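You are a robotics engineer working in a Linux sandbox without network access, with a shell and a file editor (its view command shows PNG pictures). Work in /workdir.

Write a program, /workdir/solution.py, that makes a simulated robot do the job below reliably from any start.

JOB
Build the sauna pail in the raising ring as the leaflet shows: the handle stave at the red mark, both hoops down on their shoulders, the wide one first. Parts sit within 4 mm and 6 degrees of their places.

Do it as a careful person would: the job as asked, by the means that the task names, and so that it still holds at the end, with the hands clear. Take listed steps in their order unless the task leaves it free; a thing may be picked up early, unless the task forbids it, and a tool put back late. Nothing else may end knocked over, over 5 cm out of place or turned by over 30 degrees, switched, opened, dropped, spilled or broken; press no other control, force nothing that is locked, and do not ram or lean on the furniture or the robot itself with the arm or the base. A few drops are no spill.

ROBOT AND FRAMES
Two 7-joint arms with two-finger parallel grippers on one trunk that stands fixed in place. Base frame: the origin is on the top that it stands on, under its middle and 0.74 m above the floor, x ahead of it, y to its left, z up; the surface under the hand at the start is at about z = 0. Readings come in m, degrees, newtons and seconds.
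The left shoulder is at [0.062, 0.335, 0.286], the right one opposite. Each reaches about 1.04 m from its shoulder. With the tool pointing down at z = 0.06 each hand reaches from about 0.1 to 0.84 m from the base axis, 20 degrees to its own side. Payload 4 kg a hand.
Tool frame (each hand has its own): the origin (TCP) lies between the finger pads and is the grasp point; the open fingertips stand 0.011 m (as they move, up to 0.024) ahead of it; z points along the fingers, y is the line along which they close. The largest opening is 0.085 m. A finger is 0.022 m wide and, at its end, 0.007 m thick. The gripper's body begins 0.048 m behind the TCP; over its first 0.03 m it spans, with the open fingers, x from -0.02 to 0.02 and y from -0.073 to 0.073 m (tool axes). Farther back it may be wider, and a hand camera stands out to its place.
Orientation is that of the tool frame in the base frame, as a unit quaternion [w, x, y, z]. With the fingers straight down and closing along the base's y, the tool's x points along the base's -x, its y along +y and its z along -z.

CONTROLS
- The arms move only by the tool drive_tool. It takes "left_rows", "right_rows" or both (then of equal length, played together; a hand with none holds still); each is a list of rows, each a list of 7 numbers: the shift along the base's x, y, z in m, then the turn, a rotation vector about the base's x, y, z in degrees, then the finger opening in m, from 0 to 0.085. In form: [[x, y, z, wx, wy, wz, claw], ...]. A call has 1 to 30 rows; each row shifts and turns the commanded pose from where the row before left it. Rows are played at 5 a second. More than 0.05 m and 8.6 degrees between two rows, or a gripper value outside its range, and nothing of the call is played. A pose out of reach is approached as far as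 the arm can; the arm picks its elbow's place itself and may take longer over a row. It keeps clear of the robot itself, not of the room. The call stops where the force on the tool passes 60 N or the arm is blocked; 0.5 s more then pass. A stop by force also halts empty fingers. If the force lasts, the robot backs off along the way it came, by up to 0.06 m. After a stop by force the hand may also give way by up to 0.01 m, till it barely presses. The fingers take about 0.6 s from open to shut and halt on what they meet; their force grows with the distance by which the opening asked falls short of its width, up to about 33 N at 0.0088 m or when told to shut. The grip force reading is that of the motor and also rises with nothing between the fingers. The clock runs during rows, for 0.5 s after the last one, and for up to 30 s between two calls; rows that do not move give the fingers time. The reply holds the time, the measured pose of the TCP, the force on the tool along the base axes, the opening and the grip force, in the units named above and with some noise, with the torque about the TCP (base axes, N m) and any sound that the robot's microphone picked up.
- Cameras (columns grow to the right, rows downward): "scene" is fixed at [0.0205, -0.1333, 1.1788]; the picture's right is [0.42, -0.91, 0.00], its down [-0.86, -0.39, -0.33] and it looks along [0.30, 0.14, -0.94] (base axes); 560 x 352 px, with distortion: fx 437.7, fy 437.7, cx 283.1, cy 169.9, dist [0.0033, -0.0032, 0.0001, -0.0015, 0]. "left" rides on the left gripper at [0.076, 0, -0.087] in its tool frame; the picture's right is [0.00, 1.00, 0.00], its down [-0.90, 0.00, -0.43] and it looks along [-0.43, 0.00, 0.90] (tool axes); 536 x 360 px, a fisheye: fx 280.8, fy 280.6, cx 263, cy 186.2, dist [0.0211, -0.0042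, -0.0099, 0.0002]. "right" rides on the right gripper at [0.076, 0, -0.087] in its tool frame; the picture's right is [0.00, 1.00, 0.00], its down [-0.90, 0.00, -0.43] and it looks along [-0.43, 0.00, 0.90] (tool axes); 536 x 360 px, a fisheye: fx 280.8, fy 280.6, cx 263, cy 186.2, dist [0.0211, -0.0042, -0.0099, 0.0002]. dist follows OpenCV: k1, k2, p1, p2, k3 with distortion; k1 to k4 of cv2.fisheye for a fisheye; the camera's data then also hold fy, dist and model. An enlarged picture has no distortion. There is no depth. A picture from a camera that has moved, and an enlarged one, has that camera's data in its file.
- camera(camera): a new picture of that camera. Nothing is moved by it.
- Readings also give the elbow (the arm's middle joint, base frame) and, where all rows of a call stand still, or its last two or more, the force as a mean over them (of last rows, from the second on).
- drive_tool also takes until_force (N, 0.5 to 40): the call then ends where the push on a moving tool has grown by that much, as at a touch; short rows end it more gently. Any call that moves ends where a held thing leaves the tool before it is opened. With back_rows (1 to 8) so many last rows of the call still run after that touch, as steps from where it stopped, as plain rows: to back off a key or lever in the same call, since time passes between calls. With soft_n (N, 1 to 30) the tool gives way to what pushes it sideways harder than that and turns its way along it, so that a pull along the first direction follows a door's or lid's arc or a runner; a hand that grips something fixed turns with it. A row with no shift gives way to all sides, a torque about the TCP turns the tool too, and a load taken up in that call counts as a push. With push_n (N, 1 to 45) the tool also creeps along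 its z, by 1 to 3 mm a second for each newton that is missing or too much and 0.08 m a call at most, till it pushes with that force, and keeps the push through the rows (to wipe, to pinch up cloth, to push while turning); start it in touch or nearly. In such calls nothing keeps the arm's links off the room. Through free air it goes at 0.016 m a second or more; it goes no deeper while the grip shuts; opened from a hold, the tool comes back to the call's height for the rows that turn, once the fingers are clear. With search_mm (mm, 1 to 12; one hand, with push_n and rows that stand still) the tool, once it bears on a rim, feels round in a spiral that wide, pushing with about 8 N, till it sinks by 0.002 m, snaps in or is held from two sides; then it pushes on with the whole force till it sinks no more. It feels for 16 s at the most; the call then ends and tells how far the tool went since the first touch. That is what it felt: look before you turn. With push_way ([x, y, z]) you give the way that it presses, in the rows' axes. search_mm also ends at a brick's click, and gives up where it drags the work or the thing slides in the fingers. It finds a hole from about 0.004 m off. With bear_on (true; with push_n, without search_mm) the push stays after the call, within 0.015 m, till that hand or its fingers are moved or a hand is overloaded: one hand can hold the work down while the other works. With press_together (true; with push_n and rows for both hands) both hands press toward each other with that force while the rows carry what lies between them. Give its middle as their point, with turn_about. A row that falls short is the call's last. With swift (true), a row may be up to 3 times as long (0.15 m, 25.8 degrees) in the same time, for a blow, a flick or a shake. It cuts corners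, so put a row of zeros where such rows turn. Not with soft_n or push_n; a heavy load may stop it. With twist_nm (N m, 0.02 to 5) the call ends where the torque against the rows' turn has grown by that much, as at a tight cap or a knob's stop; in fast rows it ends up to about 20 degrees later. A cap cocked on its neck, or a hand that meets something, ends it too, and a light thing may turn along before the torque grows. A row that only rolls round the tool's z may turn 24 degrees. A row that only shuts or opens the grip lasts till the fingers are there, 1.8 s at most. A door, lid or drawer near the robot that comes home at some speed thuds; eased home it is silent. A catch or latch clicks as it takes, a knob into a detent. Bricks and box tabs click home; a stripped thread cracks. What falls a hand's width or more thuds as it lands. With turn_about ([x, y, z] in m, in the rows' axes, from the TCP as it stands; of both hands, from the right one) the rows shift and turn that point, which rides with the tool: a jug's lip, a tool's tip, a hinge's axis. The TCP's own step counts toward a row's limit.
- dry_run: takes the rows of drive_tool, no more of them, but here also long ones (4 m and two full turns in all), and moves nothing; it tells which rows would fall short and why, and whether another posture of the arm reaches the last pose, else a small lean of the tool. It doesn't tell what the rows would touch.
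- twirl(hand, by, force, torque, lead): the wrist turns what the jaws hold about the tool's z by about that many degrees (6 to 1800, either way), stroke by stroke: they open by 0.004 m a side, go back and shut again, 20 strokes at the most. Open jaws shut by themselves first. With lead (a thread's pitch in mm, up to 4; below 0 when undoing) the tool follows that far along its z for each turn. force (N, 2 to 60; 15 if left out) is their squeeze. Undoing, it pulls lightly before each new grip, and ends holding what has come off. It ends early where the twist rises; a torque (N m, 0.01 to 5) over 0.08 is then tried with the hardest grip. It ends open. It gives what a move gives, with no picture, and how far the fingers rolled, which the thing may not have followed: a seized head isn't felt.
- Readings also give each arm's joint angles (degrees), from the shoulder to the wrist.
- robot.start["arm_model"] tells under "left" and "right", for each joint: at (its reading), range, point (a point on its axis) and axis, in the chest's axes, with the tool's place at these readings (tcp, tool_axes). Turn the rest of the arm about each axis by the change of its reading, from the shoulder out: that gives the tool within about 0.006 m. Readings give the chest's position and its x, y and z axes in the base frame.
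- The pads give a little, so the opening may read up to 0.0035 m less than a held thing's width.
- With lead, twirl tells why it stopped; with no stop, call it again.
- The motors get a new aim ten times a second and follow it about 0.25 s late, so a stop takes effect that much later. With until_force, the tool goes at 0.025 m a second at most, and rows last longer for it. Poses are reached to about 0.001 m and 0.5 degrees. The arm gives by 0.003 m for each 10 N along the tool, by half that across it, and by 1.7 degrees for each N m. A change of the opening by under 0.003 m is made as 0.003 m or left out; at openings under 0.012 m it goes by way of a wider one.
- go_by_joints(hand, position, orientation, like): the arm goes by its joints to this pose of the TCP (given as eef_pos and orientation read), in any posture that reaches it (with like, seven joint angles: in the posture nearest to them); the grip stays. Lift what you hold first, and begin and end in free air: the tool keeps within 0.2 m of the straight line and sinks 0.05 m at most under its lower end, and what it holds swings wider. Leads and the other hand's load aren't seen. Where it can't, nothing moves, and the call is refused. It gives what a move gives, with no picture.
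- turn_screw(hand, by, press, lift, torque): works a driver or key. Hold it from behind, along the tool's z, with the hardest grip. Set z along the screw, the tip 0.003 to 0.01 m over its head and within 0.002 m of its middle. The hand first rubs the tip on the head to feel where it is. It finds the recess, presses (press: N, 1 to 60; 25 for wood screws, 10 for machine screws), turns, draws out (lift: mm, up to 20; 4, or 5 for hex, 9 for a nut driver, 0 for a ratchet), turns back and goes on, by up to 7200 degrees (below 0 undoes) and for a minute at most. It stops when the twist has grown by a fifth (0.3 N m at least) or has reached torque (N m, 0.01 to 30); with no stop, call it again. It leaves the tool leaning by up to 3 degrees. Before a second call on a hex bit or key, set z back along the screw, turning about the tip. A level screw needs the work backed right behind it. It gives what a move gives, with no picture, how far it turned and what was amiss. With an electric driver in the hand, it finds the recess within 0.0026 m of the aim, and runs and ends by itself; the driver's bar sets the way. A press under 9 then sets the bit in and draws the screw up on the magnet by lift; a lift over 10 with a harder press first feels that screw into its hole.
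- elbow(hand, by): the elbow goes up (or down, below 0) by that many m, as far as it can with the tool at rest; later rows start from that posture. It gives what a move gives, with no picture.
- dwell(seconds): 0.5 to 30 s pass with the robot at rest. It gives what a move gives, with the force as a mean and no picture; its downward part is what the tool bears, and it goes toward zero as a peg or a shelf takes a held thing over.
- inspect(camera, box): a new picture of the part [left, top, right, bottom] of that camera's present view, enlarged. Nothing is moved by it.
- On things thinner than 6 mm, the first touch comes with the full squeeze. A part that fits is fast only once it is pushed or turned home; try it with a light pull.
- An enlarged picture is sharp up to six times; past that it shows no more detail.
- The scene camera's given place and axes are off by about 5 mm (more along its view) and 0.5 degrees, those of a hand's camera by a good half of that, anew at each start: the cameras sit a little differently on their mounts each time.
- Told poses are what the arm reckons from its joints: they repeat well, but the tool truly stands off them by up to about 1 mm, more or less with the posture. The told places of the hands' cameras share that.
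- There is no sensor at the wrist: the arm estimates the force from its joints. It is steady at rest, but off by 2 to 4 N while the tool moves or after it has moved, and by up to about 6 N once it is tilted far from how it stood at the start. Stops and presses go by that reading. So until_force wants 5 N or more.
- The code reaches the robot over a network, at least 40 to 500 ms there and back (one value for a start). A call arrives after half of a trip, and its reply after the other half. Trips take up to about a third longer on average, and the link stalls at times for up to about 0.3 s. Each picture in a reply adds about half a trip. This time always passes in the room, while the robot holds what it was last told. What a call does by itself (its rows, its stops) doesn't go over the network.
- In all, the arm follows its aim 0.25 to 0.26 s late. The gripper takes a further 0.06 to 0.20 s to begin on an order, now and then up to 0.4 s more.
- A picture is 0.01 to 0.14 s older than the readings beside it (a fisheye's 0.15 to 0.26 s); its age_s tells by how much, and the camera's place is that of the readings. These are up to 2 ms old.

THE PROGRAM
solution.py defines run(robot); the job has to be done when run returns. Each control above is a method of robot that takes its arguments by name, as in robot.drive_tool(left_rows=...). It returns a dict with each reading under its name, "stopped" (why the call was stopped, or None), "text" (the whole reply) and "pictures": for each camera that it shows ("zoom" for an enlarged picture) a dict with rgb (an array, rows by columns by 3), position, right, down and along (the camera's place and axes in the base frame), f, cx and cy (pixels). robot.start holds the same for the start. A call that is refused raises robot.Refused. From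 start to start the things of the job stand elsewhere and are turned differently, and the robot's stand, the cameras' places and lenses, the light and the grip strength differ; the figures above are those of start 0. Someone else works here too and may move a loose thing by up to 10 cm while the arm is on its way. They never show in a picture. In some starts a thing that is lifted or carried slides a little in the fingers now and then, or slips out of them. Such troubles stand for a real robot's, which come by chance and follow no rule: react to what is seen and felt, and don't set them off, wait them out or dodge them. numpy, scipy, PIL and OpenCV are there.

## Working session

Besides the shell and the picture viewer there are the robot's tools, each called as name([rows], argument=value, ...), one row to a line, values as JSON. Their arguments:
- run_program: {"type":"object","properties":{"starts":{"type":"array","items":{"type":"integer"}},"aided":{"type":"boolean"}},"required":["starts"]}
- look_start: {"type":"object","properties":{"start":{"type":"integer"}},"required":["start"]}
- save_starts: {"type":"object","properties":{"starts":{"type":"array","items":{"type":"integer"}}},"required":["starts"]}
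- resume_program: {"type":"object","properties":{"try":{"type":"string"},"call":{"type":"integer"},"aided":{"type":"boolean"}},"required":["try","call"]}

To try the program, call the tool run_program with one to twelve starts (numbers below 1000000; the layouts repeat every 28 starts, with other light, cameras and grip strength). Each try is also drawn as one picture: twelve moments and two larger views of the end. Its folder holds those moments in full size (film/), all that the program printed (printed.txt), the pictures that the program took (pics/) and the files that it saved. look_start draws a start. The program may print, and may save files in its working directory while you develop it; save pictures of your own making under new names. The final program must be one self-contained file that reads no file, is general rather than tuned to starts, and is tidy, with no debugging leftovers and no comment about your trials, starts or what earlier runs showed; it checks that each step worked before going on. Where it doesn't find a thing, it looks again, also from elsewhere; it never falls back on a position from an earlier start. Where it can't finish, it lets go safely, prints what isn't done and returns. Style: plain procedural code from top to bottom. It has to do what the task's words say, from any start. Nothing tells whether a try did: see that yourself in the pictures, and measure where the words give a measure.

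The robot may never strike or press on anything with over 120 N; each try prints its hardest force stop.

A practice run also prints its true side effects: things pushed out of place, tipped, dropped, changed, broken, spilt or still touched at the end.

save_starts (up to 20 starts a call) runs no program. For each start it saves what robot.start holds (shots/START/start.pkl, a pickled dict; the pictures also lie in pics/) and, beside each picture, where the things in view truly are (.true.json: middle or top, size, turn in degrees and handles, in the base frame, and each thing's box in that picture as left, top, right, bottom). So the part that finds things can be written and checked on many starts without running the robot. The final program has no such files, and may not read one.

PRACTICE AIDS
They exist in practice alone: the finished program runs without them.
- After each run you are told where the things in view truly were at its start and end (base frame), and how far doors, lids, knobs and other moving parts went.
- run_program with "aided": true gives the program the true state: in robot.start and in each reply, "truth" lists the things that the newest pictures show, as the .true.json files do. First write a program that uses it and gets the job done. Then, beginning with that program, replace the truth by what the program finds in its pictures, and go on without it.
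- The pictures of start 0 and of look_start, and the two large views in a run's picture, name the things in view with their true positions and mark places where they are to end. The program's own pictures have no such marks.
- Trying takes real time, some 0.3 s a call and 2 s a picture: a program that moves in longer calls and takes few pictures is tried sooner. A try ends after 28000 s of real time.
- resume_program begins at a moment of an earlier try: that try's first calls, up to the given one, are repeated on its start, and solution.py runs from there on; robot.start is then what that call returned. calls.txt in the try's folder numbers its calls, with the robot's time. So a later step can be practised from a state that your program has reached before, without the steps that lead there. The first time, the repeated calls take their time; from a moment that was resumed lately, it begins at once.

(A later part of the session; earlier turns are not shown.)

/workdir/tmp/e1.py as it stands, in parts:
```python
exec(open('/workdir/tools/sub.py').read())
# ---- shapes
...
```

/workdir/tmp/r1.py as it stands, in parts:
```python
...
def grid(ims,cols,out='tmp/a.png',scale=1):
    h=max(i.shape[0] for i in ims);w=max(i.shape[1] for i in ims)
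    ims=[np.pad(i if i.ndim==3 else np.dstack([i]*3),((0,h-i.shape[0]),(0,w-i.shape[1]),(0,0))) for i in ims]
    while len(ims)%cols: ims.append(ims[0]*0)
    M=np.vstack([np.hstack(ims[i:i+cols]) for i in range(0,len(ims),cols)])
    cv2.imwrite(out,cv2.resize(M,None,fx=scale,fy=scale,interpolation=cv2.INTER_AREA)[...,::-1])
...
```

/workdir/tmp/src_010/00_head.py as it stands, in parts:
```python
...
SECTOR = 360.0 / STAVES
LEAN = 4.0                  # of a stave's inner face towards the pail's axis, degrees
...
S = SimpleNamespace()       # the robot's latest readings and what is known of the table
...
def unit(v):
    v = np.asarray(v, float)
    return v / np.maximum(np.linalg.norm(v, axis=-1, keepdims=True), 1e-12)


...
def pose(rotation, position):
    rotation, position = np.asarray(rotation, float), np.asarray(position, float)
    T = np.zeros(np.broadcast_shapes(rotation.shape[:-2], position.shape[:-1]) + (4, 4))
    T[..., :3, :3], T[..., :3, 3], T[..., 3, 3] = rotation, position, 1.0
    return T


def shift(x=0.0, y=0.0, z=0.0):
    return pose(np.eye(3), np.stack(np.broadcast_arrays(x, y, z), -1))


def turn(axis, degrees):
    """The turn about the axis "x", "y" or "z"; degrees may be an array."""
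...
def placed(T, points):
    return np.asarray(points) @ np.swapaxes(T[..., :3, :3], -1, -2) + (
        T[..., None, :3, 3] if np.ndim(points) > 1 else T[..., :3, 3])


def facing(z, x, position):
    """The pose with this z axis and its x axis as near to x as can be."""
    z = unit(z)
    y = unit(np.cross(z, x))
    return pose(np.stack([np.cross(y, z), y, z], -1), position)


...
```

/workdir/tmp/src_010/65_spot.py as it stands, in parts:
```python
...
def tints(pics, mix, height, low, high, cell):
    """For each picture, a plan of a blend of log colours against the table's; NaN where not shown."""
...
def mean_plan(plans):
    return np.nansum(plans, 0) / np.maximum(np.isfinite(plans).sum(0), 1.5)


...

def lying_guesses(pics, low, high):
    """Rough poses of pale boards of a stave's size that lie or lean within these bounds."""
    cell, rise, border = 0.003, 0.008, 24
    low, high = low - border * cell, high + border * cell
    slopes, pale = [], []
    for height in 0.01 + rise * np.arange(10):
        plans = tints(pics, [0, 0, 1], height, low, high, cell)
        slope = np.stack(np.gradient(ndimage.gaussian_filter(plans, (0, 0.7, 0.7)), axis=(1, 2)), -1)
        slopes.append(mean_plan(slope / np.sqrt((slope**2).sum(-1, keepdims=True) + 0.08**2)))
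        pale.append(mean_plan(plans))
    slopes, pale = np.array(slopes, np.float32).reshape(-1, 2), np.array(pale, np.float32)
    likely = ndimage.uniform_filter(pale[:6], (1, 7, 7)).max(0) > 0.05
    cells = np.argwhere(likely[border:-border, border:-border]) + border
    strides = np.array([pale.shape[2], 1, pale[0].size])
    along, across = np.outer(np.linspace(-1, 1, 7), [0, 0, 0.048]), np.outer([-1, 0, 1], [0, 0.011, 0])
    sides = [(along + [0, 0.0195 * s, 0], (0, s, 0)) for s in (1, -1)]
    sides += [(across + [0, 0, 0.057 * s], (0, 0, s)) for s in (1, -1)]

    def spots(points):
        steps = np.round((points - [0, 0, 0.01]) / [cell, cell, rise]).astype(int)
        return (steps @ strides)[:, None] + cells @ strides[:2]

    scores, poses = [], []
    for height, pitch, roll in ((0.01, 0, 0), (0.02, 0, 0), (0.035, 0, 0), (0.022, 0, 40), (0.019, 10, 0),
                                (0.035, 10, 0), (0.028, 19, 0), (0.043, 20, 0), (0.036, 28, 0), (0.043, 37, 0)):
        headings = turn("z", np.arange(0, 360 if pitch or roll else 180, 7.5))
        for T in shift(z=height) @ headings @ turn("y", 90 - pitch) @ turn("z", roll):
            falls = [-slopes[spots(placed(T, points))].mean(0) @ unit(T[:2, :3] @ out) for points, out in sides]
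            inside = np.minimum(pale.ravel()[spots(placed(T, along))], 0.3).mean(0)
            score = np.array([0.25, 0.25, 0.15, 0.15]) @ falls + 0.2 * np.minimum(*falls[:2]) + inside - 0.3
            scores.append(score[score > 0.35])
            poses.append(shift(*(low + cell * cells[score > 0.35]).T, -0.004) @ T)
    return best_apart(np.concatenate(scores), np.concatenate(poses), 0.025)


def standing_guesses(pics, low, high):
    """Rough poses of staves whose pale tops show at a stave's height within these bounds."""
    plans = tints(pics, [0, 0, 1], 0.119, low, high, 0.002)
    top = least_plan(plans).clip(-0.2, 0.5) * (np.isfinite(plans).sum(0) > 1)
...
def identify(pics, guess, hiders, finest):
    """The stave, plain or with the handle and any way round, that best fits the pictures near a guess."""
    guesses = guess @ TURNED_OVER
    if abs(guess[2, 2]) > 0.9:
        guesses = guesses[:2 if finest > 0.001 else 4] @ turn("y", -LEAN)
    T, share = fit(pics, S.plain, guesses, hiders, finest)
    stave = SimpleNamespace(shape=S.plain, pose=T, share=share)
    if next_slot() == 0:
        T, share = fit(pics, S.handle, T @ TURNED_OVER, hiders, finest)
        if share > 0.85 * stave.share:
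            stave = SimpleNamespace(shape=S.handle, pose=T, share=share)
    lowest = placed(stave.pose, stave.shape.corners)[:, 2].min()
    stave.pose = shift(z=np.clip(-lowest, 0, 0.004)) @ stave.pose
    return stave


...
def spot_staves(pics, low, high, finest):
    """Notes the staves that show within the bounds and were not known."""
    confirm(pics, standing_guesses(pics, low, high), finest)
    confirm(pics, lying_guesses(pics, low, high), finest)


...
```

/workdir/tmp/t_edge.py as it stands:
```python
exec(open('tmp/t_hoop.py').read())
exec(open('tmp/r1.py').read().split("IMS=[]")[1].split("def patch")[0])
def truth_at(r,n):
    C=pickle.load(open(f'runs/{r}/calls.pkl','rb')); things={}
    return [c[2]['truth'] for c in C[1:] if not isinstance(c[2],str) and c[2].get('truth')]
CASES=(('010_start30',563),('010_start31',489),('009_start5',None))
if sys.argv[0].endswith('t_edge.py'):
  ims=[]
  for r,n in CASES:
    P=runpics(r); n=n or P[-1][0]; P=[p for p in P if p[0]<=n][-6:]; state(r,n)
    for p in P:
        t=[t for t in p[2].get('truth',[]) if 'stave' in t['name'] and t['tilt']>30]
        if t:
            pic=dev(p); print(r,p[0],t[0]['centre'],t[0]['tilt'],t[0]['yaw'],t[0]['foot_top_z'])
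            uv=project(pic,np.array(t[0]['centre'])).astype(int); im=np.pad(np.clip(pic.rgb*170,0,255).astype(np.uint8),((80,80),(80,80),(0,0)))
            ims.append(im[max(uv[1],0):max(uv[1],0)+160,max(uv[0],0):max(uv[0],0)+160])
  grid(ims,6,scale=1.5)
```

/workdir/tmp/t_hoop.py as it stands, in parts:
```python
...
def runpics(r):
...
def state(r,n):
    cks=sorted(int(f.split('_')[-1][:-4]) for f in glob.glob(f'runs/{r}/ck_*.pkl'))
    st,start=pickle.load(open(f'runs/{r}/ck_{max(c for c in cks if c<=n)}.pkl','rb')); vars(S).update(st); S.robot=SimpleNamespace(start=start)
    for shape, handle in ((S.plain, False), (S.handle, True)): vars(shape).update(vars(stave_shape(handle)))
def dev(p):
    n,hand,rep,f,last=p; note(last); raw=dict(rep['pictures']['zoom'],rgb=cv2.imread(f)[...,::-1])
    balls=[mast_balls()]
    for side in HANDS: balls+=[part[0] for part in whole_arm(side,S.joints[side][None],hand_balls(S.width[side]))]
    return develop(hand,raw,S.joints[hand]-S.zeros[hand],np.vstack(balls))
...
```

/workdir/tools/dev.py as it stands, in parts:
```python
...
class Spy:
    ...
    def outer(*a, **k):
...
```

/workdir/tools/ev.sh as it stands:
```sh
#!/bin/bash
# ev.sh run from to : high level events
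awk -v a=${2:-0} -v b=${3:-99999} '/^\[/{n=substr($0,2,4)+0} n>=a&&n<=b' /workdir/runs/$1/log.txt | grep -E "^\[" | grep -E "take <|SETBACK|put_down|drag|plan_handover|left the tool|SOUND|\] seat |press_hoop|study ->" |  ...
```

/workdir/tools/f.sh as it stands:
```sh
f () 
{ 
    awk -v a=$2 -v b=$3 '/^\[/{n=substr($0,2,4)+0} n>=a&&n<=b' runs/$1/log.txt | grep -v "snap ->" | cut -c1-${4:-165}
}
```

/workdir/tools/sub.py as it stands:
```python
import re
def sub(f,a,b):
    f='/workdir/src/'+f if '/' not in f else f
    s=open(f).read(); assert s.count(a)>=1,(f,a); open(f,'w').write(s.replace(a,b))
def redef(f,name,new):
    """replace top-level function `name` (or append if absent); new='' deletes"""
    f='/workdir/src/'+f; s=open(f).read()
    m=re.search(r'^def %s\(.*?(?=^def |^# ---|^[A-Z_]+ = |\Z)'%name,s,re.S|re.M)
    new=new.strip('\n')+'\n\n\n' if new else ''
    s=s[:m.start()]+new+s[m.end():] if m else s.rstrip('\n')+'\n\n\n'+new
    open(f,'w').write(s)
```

View /workdir/tmp/a.png

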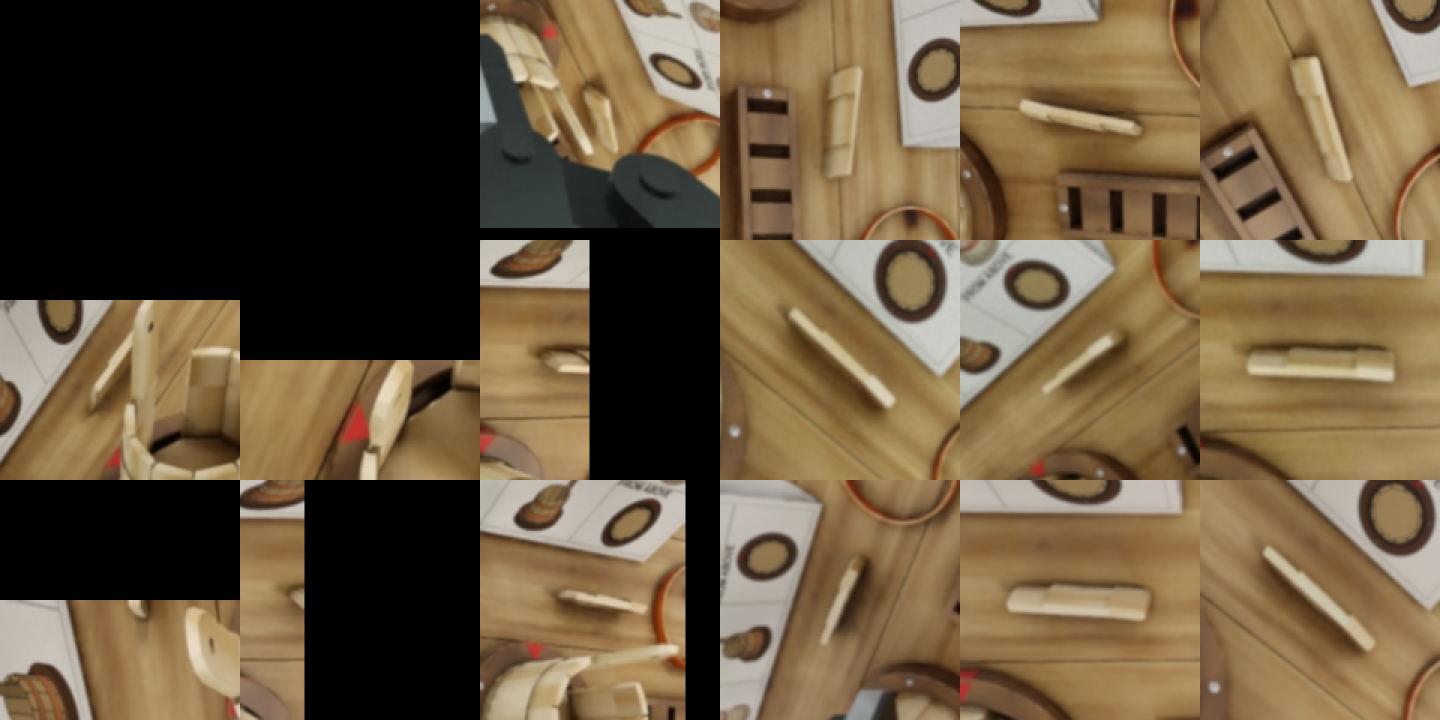

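```bash
cd /workdir && cat > tmp/e.py <<'E'
exec(open('tools/sub.py').read())
redef('65_spot.py','lying_guesses','''
def lying_guesses(pics, low, high):
    """Rough poses of pale boards of a stave's size that lie, lean or stand on edge within these bounds."""
    cell, rise, border = 0.003, 0.008, 24
    low, high = low - border * cell, high + border * cell
    slopes, pale = [], []
    for height in 0.01 + rise * np.arange(14):
        plans = tints(pics, [0, 0, 1], height, low, high, cell)
        slope = np.stack(np.gradient(ndimage.gaussian_filter(plans, (0, 0.7, 0.7)), axis=(1, 2)), -1)
        slopes.append(mean_plan(slope / np.sqrt((slope**2).sum(-1, keepdims=True) + 0.08**2)))
        pale.append(mean_plan(plans))
    slopes, pale = np.array(slopes, np.float32).reshape(-1, 2), np.array(pale, np.float32)
    likely = ndimage.uniform_filter(pale[:7], (1, 5, 5)).max(0) > 0.05
    cells = np.argwhere(likely[border:-border, border:-border]) + border
    strides = np.array([pale.shape[2], 1, pale[0].size])
    along = np.outer(np.linspace(-1, 1, 7), [0, 0, 0.048])

    def spots(points):
        steps = np.round((points - [0, 0, 0.01]) / [cell, cell, rise]).astype(int)
        return (steps @ strides)[:, None] + cells @ strides[:2]

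    broad, narrow = (0.0195, shift(0.004)), (0.006, shift(0.016) @ turn("z", 90))
    lies = [(0.01, 0, 0), (0.02, 0, 0), (0.035, 0, 0), (0.022, 0, 40), (0.019, 10, 0), (0.035, 10, 0), (0.028, 19, 0),
            (0.043, 20, 0), (0.036, 28, 0), (0.043, 37, 0), (0.05, 50, 0), (0.057, 64, 0)]
    scores, poses = [], []
    for height, pitch, roll, half_width, middle in [lie + broad for lie in lies] + [(0.035, 0, 0) + narrow]:
        across = np.outer([-1, 0, 1], [0, 0.55 * half_width, 0])
        sides = [(along + [0, half_width * s, 0], (0, s, 0)) for s in (1, -1)]
        sides += [(across + [0, 0, 0.057 * s], (0, 0, s)) for s in (1, -1)]
        headings = turn("z", np.arange(0, 360 if pitch or roll else 180, 7.5))
        for T in shift(z=height) @ headings @ turn("y", 90 - pitch) @ turn("z", roll):
            falls = [-slopes[spots(placed(T, points))].mean(0) @ unit(T[:2, :3] @ out) for points, out in sides]
            paleness = np.minimum(pale.ravel()[spots(placed(T, along))], 0.3).mean(0)
            score = np.array([0.25, 0.25, 0.15, 0.15]) @ falls + 0.2 * np.minimum(*falls[:2]) + paleness - 0.3
            scores.append(score[score > 0.35])
            poses.append(shift(*(low + cell * cells[score > 0.35]).T) @ T @ middle)
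    return best_apart(np.concatenate(scores), np.concatenate(poses), 0.025)
''')
sub('65_spot.py','''        guesses = guesses[:2 if finest > 0.001 else 4] @ turn("y", -LEAN)
''','''        guesses = guesses[:2 if finest > 0.001 else 4] @ turn("y", -LEAN)
    elif abs(guess[2, 1]) > 0.9:
        on_edge = facing(guesses[:, :3, 2], guesses[:, :3, 0] * [1, 1, 0], guesses[:, :3, 3])
        guesses = on_edge @ turn("z", SECTOR / 2 * on_edge[:, 2, 1])
''')
E
python3 tmp/e.py; cat > tmp/t_edge2.py <<'E'
exec(open('tmp/t_edge.py').read())
_ba=best_apart
def best_apart(scores,poses,d):
    k=_ba(scores,poses,d)
    if d==0.025:
        for T in k[:6]: print('   guess',T[:3,3].round(3),T[2,:3].round(2),scores[np.argmin(np.abs(poses-T).sum((1,2)))].round(2))
    return k
for r,n in CASES:
    P=runpics(r); n=n or P[-1][0]; P=[p for p in P if p[0]<=n][-6:]; state(r,n)
    pics=[dev(p) for p in P[3:]]; S.loose=[]; centre=S.ring[:2,3]
    low = np.array([-0.04, centre[1] - 0.32 - 0.29]); high = np.array([centre[0] + 0.4, low[1] + 0.64]); t0=time.time()
    spot_staves(pics,low,high,0.002)
    print(r,[(s.pose[:3,3].round(3),s.pose[2,:3].round(2),round(s.share,2)) for s in S.loose],time.time()-t0)
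E
OMP_NUM_THREADS=1 python3 tmp/t_edge2.py; ls tmp/*.py
```

```text
   guess [ 0.431 -0.071  0.019] [-0.  1.  0.] 0.69
   guess [ 0.643 -0.065  0.015] [-0.98  0.    0.17] 0.41
   guess [ 0.551 -0.059  0.047] [-0.64  0.    0.77] 0.4
   guess [ 0.569 -0.068  0.006] [-1.  0.  0.] 0.4
   guess [ 0.565 -0.075  0.032] [-0.88  0.    0.47] 0.38
   guess [ 0.326 -0.413  0.006] [-1.  0.  0.] 0.37
010_start30 [(array([ 0.425, -0.069,  0.019]), array([ 0.27, -0.96, -0.02]), np.float64(0.61))] 4.200469732284546
   guess [ 0.482 -0.184  0.019] [-0.  1.  0.] 0.89
   guess [ 0.605 -0.256  0.006] [-1.  0.  0.] 0.45
   guess [ 0.322 -0.113  0.04 ] [-0.8  0.   0.6] 0.45
   guess [ 0.548 -0.217  0.019] [-0.77  0.64  0.  ] 0.44
   guess [ 0.59  -0.247  0.047] [-0.64  0.    0.77] 0.44
   guess [ 0.312 -0.109  0.031] [-0.98  0.    0.17] 0.42
010_start31 [(array([ 0.487, -0.183,  0.019]), array([ 0.27, -0.96, -0.01]), np.float64(0.51))] 4.649758577346802
   guess [ 0.431 -0.228  0.019] [-0.  1.  0.] 0.84
   guess [ 0.556 -0.134  0.04 ] [-0.8  0.   0.6] 0.42
   guess [ 0.542 -0.293  0.047] [-0.64  0.    0.77] 0.4
   guess [ 0.5   -0.261  0.019] [-0.77  0.64  0.  ] 0.4
   guess [ 0.431 -0.201  0.019] [-0.  1.  0.] 0.4
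   guess [ 0.549 -0.287  0.039] [-0.94  0.    0.34] 0.37
009_start5 [(array([ 0.437, -0.228,  0.019]), array([ 0.31, -0.95, -0.02]), np.float64(0.51))] 4.630554437637329
tmp/drv_collect.py
tmp/e.py
tmp/e1.py
tmp/g1.py
tmp/h1.py
tmp/r1.py
tmp/r2.py
tmp/ringfit.py
tmp/s4.py
tmp/s5.py
tmp/slips.py
tmp/stavefit.py
tmp/stub.py
tmp/t_d1.py
tmp/t_edge.py
tmp/t_edge2.py
tmp/t_handle.py
tmp/t_hoop.py
tmp/t_kin.py
tmp/t_pinch.py
tmp/t_plan.py
tmp/t_ref.py
tmp/t_seat.py
tmp/t_tips.py
tmp/v1.py
tmp/v10.py
tmp/v11.py
tmp/v12.py
tmp/v2.py
tmp/v3.py
tmp/v4.py
tmp/v5.py
tmp/v6.py
tmp/v7.py
tmp/v8.py
tmp/v9.py
```

```bash
cd /workdir && . tools/f.sh; f 010_start30 212 240 190; echo; f 010_start33 1 9999 | grep -E "SETBACK" ; tools/ev.sh 010_start36 500 900
```

```text
[ 217  726.3] study -> <stave [0.271 0.325 0.01 ] z-0.00> 0.42 truth pail stave [ 1. -0. -3.] tilt 95 (mine 90) (2.5s)
[ 217  726.3] take <stave [0.271 0.325 0.01 ] z-0.00> <plan left open 0.045 cost 8.6 > [pic,pic]
[ 220  737.3]   drive l [0. 0. 0.] [0. 0. 0.] claw 0.045  F [0.3, -3.3, -0.7] w 0.0446 
[ 221  738.7]   last look 0.44
[ 222  738.7]   drive l [   0.1    0.1 -121. ] [0.1 0.2 0.1] claw 0.045 {'until_force': 15} F [1.6, -1.1, -0.1] w 0.0446 
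[ 223  745.1]   drive l [  5.8 -25.7 -25.3] [-0.2  0.   0.1] claw 0.045 {'until_force': 15} F [-0.5, 0.5, 2.4] w 0.0446 
[ 224  747.5]   drive l [0. 0. 0.] [0. 0. 0.] claw 0.0  F [-5.5, -0.9, 13.9] w 0.0176 
[ 225  749.0]   drive l [  0.    0.  144.3] [0. 0. 0.] claw 0.0 {'until_force': 25} F [-0.3, -1.0, -0.6] w 0.0094 
[ 226  755.5] check_grip left [pic] array
[ 226  755.5]   grip share 0.53
[ 226  755.5] check_grip -> 15.7 mm 14.3 deg truth pail stave [  1.  -8. -22.] tilt 94 (mine 94) (0.2s)
[ 226  755.5] hand_over left
[ 226  755.5]   plan_handover -> True (0.4s)
[ 229  763.9]   drive r [0. 0. 0.] [0. 0. 0.] claw 0.036  F [1.8, -0.2, 1.1] w 0.0364 
[ 232  768.2]   check_grip left [pic,pic] array
[ 232  768.2]     grip share 0.32
[ 232  768.2]     !!SETBACK in check_grip the left hand does not hold its part as it should
[ 232  768.2] free_hands
[ 233  768.2]   drive l [0. 0. 0.] [0. 0. 0.] claw 0.0  F [1.5, -2.4, -1.1] w 0.0094 
[ 233  771.1]   put_down left
[ 236  777.0]     drive l [  -0.5   -0.3 -149.7] [ 0.2 -0.1  0.3] claw 0.0 {'until_force': 7} F [0.8, -1.0, 0.7] w 0.0094 stopped in row 27 (left hand): the force on the tool changed by as m
[ 237  783.0]     drive l [0. 0. 0.] [0. 0. 0.] claw 0.0274  F [0.5, -1.7, -0.9] w 0.0277 
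[ 238  784.6]     drive l [ 8.8 31.  23.7] [0. 0. 0.] claw 0.0274 {'until_force': 20} F [1.4, -3.3, -0.1] w 0.0277 
[ 239  786.9]     drive l [ 0.   0.  86.6] [0. 0. 0.] claw 0.0274 {'until_force': 25} F [1.5, -1.8, -2.2] w 0.0277 
[ 239  791.3] check_pail

[ 165  538.3]   !!SETBACK in seat the stave does not go down into the groove
[ 414 1301.2]   !!SETBACK in seat no free way for the right arm
[ 651 2018.4]   !!SETBACK in seat no free way for the right arm
[ 763 2441.1]   !!SETBACK in seat no free way for the right arm
[ 828 2668.5]   !!SETBACK in seat no free way for the right arm
[ 887 2882.8]   !!SETBACK in seat no free way for the right arm
[ 506 1559.6] study -> <stave [0.192 0.244 0.008] z-0.02> 0.82 truth pail stave [-1. 1. -1.] tilt 95 (mine 91) (2.0s)
[ 506 1559.6] take <stave [0.192 0.244 0.008] z-0.02> <plan right open 0.060 cost 2.2 > 
[ 514 1585.9] plan_handover -> True (0.3s)
[ 525 1615.9] seat left
[ 547 1682.6] !!SETBACK in study a stave is not where it was seen
[ 574 1803.1] study -> <stave [0.296 0.545 0.007] z-0.01> 0.81 truth pail stave [-2. 0. -1.] tilt 87 (mine 91) (2.0s)
[ 574 1803.1] take <stave [0.296 0.545 0.007] z-0.01> <plan left open 0.045 cost 6.0 > 
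[ 582 1825.4] drive l [ 0. 0. 140.7] [0. 0. 0.] claw 0.0 {'until_force': 25} F [0.6, -0.7, -1.4] w 0.0 LEFT TOOL
[ 582 1826.5] !!SETBACK in take the left hand did not lift its part
[ 609 1956.7] study -> <stave [0.298 0.566 0.006] z-0.01> 0.80 truth pail stave [-2. -0. -0.] tilt 87 (mine 91) (2.0s)
[ 609 1956.7] drag <stave [0.298 0.566 0.006] z-0.01> ns
[ 621 1997.4] study -> <stave [0.294 0.549 0.006] z-0.01> 0.61 truth pail stave [-2. 0. -0.] tilt 87 (mine 91) (1.9s)
[ 621 1997.4] take <stave [0.294 0.549 0.006] z-0.01> <plan left open 0.045 cost 8.7 > 
[ 629 2016.8] drive l [ 0. 0. 141.4] [0. 0. 0.] claw 0.0 {'until_force': 25} F [3.0, 0.4, -1.4] w 0.0 LEFT TOOL
[ 629 2017.9] !!SETBACK in take the left hand did not lift its part
[ 664 2164.3] study -> <stave [0.294 0.568 0.007] z-0.01> 0.86 truth pail stave [-2. -0. -1.] tilt 87 (mine 91) (1.9s)
[ 664 2164.3] drag <stave [0.294 0.568 0.007] z-0.01> ns
[ 676 2207.1] study -> <stave [0.289 0.55 0.006] z-0.01> 0.77 truth pail stave [-2. -0. -0.] tilt 87 (mine 91) (1.8s)
[ 676 2207.1] drag <stave [0.289 0.55 0.006] z-0.01> ns
[ 689 2255.1] study -> <stave [0.307 0.552 0.007] z-0.02> 0.78 truth pail stave [-1. 0. -1.] tilt 87 (mine 91) (1.8s)
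[ 689 2255.1] drag <stave [0.307 0.552 0.007] z-0.02> ns
[ 702 2299.4] study -> <stave [0.326 0.551 0.006] z-0.01> 0.71 truth pail stave [-2. -0. -0.] tilt 87 (mine 91) (1.7s)
[ 702 2299.4] drag <stave [0.326 0.551 0.006] z-0.01> ns
[ 715 2344.1] study -> <stave [0.345 0.552 0.006] z-0.01> 0.71 truth pail stave [-1. 0. -0.] tilt 87 (mine 91) (1.8s)
[ 715 2344.1] drag <stave [0.345 0.552 0.006] z-0.01> ns
[ 727 2391.9] study -> <stave [0.364 0.552 0.007] z-0.01> 0.69 truth pail stave [-2. -0. -1.] tilt 87 (mine 90) (1.8s)
[ 727 2391.9] drag <stave [0.364 0.552 0.007] z-0.01> ns
[ 739 2438.9] study -> <stave [0.385 0.552 0.007] z-0.01> 0.61 truth pail stave [-2. 0. -1.] tilt 87 (mine 91) (1.7s)
[ 739 2438.9] drag <stave [0.385 0.552 0.007] z-0.01> ns
[ 751 2486.2] study -> <stave [0.406 0.552 0.007] z-0.01> 0.62 truth pail stave [-2. -0. -1.] tilt 87 (mine 91) (1.8s)
[ 751 2486.2] drag <stave [0.406 0.552 0.007] z-0.01> ns
[ 763 2529.6] study -> <stave [0.428 0.552 0.007] z-0.01> 0.69 truth pail stave [-2. 1. -1.] tilt 87 (mine 91) (1.7s)
[ 763 2529.6] drag <stave [0.428 0.552 0.007] z-0.01> ns
[ 775 2570.7] study -> <stave [0.413 0.553 0.007] z-0.01> 0.66 truth pail stave [-2. 0. -1.] tilt 87 (mine 91) (1.8s)
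[ 775 2570.7] drag <stave [0.413 0.553 0.007] z-0.01> ns
[ 788 2617.2] study -> <stave [0.398 0.549 0.006] z-0.01> 0.75 truth pail stave [-2. 0. -0.] tilt 87 (mine 90) (1.7s)
[ 788 2617.2] drag <stave [0.398 0.549 0.006] z-0.01> ns
[ 800 2660.3] study -> <stave [0.419 0.55 0.007] z-0.01> 0.64 truth pail stave [-2. -0. -1.] tilt 87 (mine 90) (1.6s)
[ 800 2660.3] drag <stave [0.419 0.55 0.007] z-0.01> ns
[ 812 2699.5] study -> <stave [0.44 0.551 0.006] z-0.01> 0.73 truth pail stave [-2. 0. -0.] tilt 87 (mine 90) (1.7s)
[ 812 2699.5] drag <stave [0.44 0.551 0.006] z-0.01> ns
[ 824 2739.7] study -> <stave [0.459 0.551 0.007] z-0.01> 0.64 truth pail stave [-3. -0. -1.] tilt 87 (mine 91) (1.9s)
[ 824 2739.7] drag <stave [0.459 0.551 0.007] z-0.01> ns
[ 836 2781.2] study -> <stave [0.478 0.552 0.007] z-0.01> 0.73 truth pail stave [-2. 0. -1.] tilt 87 (mine 91) (2.1s)
[ 836 2781.2] drag <stave [0.478 0.552 0.007] z-0.01> ns
[ 848 2823.7] study -> <stave [0.498 0.552 0.007] z-0.01> 0.77 truth pail stave [-2. -0. -1.] tilt 87 (mine 90) (2.1s)
[ 848 2823.7] drag <stave [0.498 0.552 0.007] z-0.01> ns
[ 860 2864.7] study -> <stave [0.484 0.549 0.007] z-0.01> 0.66 truth pail stave [-2. 0. -1.] tilt 87 (mine 91) (2.0s)
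[ 860 2864.7] drag <stave [0.484 0.549 0.007] z-0.01> ns
[ 872 2905.8] study -> <stave [0.503 0.55 0.006] z-0.01> 0.75 truth pail stave [-2. 0. -0.] tilt 87 (mine 90) (2.0s)
[ 872 2905.8] drag <stave [0.503 0.55 0.006] z-0.01> ns
[ 884 2948.8] study -> <stave [0.522 0.55 0.007] z-0.01> 0.70 truth pail stave [-3. 1. -1.] tilt 87 (mine 91) (2.1s)
[ 884 2948.8] drag <stave [0.522 0.55 0.007] z-0.01> ns
[ 896 2991.7] study -> <stave [0.541 0.55 0.007] z-0.01> 0.82 truth pail stave [-2. 0. -1.] tilt 87 (mine 90) (2.0s)
[ 896 2991.7] drag <stave [0.541 0.55 0.007] z-0.01> ns
```

```bash
cd /workdir && . tools/f.sh; f 010_start36 540 632 170 | grep -v "stands\|^      <" ; cat > tmp/v.py <<'E'
exec(open('tmp/t_hoop.py').read())
r=sys.argv[1]; a,b=int(sys.argv[2]),int(sys.argv[3])
P=[p for p in runpics(r) if a<=p[0]<=b]; print([p[0] for p in P])
ims=[]
for p in P:
    im=cv2.imread(p[3])[...,::-1].copy(); im=cv2.resize(im,(450,450*im.shape[0]//im.shape[1])); cv2.putText(im,'%d %s'%(p[0],p[1][0]),(5,20),0,0.7,(0,255,255),2); ims.append(im)
grid(ims,int(sys.argv[4]) if len(sys.argv)>4 else 4)
E
python3 tmp/v.py 010_start36 566 626
```

```text
[ 540 1659.0] CHECKPOINT seated 10 hoops 0
[ 540 1659.0] next_stave -> [<stave [0.192 0.244 0.008] z-0.02>,<plan right open 0.060 cost 2.6 >] (4.5s)
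[ 540 1659.0] study right <stave [0.192 0.244 0.008] z-0.02>
[ 547 1682.6]   !!SETBACK in study a stave is not where it was seen
[ 547 1682.6] free_hands
[ 547 1682.6] check_pail
[ 554 1711.6] survey
[ 568 1766.9] survey -> 
[ 568 1766.9] CHECKPOINT seated 10 hoops 0
[ 568 1766.9] next_stave -> [<stave [0.296 0.545 0.007] z-0.01>,<plan left open 0.045 cost 8.3 >] (1.2s)
[ 568 1766.9] study left <stave [0.296 0.545 0.007] z-0.01>
[ 574 1803.1] study -> <stave [0.296 0.545 0.007] z-0.01> 0.81 truth pail stave [-2.  0. -1.] tilt 87 (mine 91) (2.0s)
[ 574 1803.1] take <stave [0.296 0.545 0.007] z-0.01> <plan left open 0.045 cost 6.0 > [pic,pic]
[ 577 1814.0]   drive l [0. 0. 0.] [0. 0. 0.] claw 0.045  F [1.1, 0.4, -0.9] w 0.0456 
[ 578 1815.5]   last look 0.81
[ 579 1815.5]   drive l [  -0.2    0.1 -113.5] [-0.  -0.2  0. ] claw 0.045 {'until_force': 15} F [1.1, -0.2, -0.3] w 0.0456 
[ 580 1821.5]   drive l [ -8.5   8.6 -33.1] [-0.  -0.2  0. ] claw 0.045 {'until_force': 15} F [1.0, 0.0, 0.4] w 0.0456 
[ 581 1823.9]   drive l [0. 0. 0.] [0. 0. 0.] claw 0.0  F [0.6, -0.3, 15.0] w 0.0 
[ 582 1825.4]   drive l [  0.    0.  140.7] [0. 0. 0.] claw 0.0 {'until_force': 25} F [0.6, -0.7, -1.4] w 0.0 stopped in row 3 (left hand): the held thing left the tool; 
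[ 582 1826.5]   !!SETBACK in take the left hand did not lift its part
[ 582 1826.5] free_hands
[ 583 1826.5]   drive l [0. 0. 0.] [0. 0. 0.] claw 0.0  F [0.7, -0.6, -1.4] w 0.0 
[ 584 1827.6]   drive l [0. 0. 0.] [0. 0. 0.] claw 0.026  F [0.8, -0.6, -1.3] w 0.026 
[ 585 1829.2]   drive l [  0.    0.  127.3] [0. 0. 0.] claw 0.026 {'until_force': 25} F [0.0, -0.3, -1.3] w 0.026 
[ 585 1835.1] check_pail
[ 590 1868.6] survey
[ 604 1921.6] survey -> 
[ 604 1921.6] CHECKPOINT seated 10 hoops 0
[ 604 1921.6] next_stave -> [<stave [0.298 0.566 0.008] z-0.01>,None] (3.0s)
[ 604 1921.6] study left <stave [0.298 0.566 0.008] z-0.01>
[ 609 1956.7] study -> <stave [0.298 0.566 0.006] z-0.01> 0.80 truth pail stave [-2. -0. -0.] tilt 87 (mine 91) (2.0s)
[ 609 1956.7] drag <stave [0.298 0.566 0.006] z-0.01> ns
[ 612 1966.7]   drive l [0. 0. 0.] [0. 0. 0.] claw 0.0  F [0.6, -1.0, -0.7] w 0.0 
[ 613 1968.3]   drive l [  -0.    -0.1 -109.2] [0.1 0.  0. ] claw 0.0 {'until_force': 15} F [2.0, -0.9, -0.7] w 0.0 
[ 614 1973.4]   drive l [-12.6  12.6 -35.3] [ 0.1 -0.1  0. ] claw 0.0 {'until_force': 6} F [1.2, -1.9, 0.0] w 0.0 stopped in row 13 (left hand): the force on the tool cha
[ 615 1976.8]   drive l [ -5.2 -19.3   0. ] [0. 0. 0.] claw 0.0 {'push_n': 7, 'push_way': [0, 0, -1]} F [0.6, 2.8, 6.6] w 0.0 
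[ 616 1978.6]   drive l [ 12.1 -12.7  30.3] [0. 0. 0.] claw 0.0 {'until_force': 25} F [0.4, 0.1, -0.9] w 0.0 
[ 617 1980.8]   drive l [ 0.   0.  99.2] [0. 0. 0.] claw 0.0 {'until_force': 25} F [1.3, -0.1, -1.2] w 0.0 
[ 617 1985.5] CHECKPOINT seated 10 hoops 0
[ 617 1985.5] next_stave -> [<stave [0.292 0.547 0.006] z-0.01>,<plan left open 0.049 cost 9.7 >] (1.1s)
[ 617 1985.5] study left <stave [0.292 0.547 0.006] z-0.01>
[ 621 1997.4] study -> <stave [0.294 0.549 0.006] z-0.01> 0.61 truth pail stave [-2.  0. -0.] tilt 87 (mine 91) (1.9s)
[ 621 1997.4] take <stave [0.294 0.549 0.006] z-0.01> <plan left open 0.045 cost 8.7 > [pic,pic]
[ 624 2004.9]   drive l [0. 0. 0.] [0. 0. 0.] claw 0.045  F [0.1, -1.0, 0.1] w 0.0456 
[ 625 2006.5]   last look 0.84
[ 626 2006.5]   drive l [  -0.6   -0.1 -116.2] [ 0.2  0.1 -0. ] claw 0.045 {'until_force': 15} F [0.4, -0.5, -1.2] w 0.0456 
[ 627 2012.7]   drive l [-16.9   8.9 -30.2] [-0.2  0.  -0.1] claw 0.045 {'until_force': 15} F [2.9, -0.9, 0.9] w 0.0456 
[ 628 2015.1]   drive l [0. 0. 0.] [0. 0. 0.] claw 0.0  F [1.0, -7.9, 19.8] w 0.0228 
[ 629 2016.8]   drive l [  0.    0.  141.4] [0. 0. 0.] claw 0.0 {'until_force': 25} F [3.0, 0.4, -1.4] w 0.0 stopped in row 3 (left hand): the held thing left the tool; t
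[ 629 2017.9]   !!SETBACK in take the left hand did not lift its part
[ 629 2017.9] free_hands
[ 630 2017.9]   drive l [0. 0. 0.] [0. 0. 0.] claw 0.0  F [2.9, 0.5, -1.4] w 0.0 
[ 631 2019.1]   drive l [0. 0. 0.] [0. 0. 0.] claw 0.026  F [2.9, 0.6, -1.4] w 0.026 
[ 632 2020.6]   drive l [  0.    0.  125.3] [0. 0. 0.] claw 0.026 {'until_force': 25} F [1.9, -0.4, -2.2] w 0.026 
[ 632 2026.6] check_pail
[566, 568, 571, 574, 578, 587, 590, 593, 595, 597, 600, 602, 604, 607, 609, 619, 621, 625]
```

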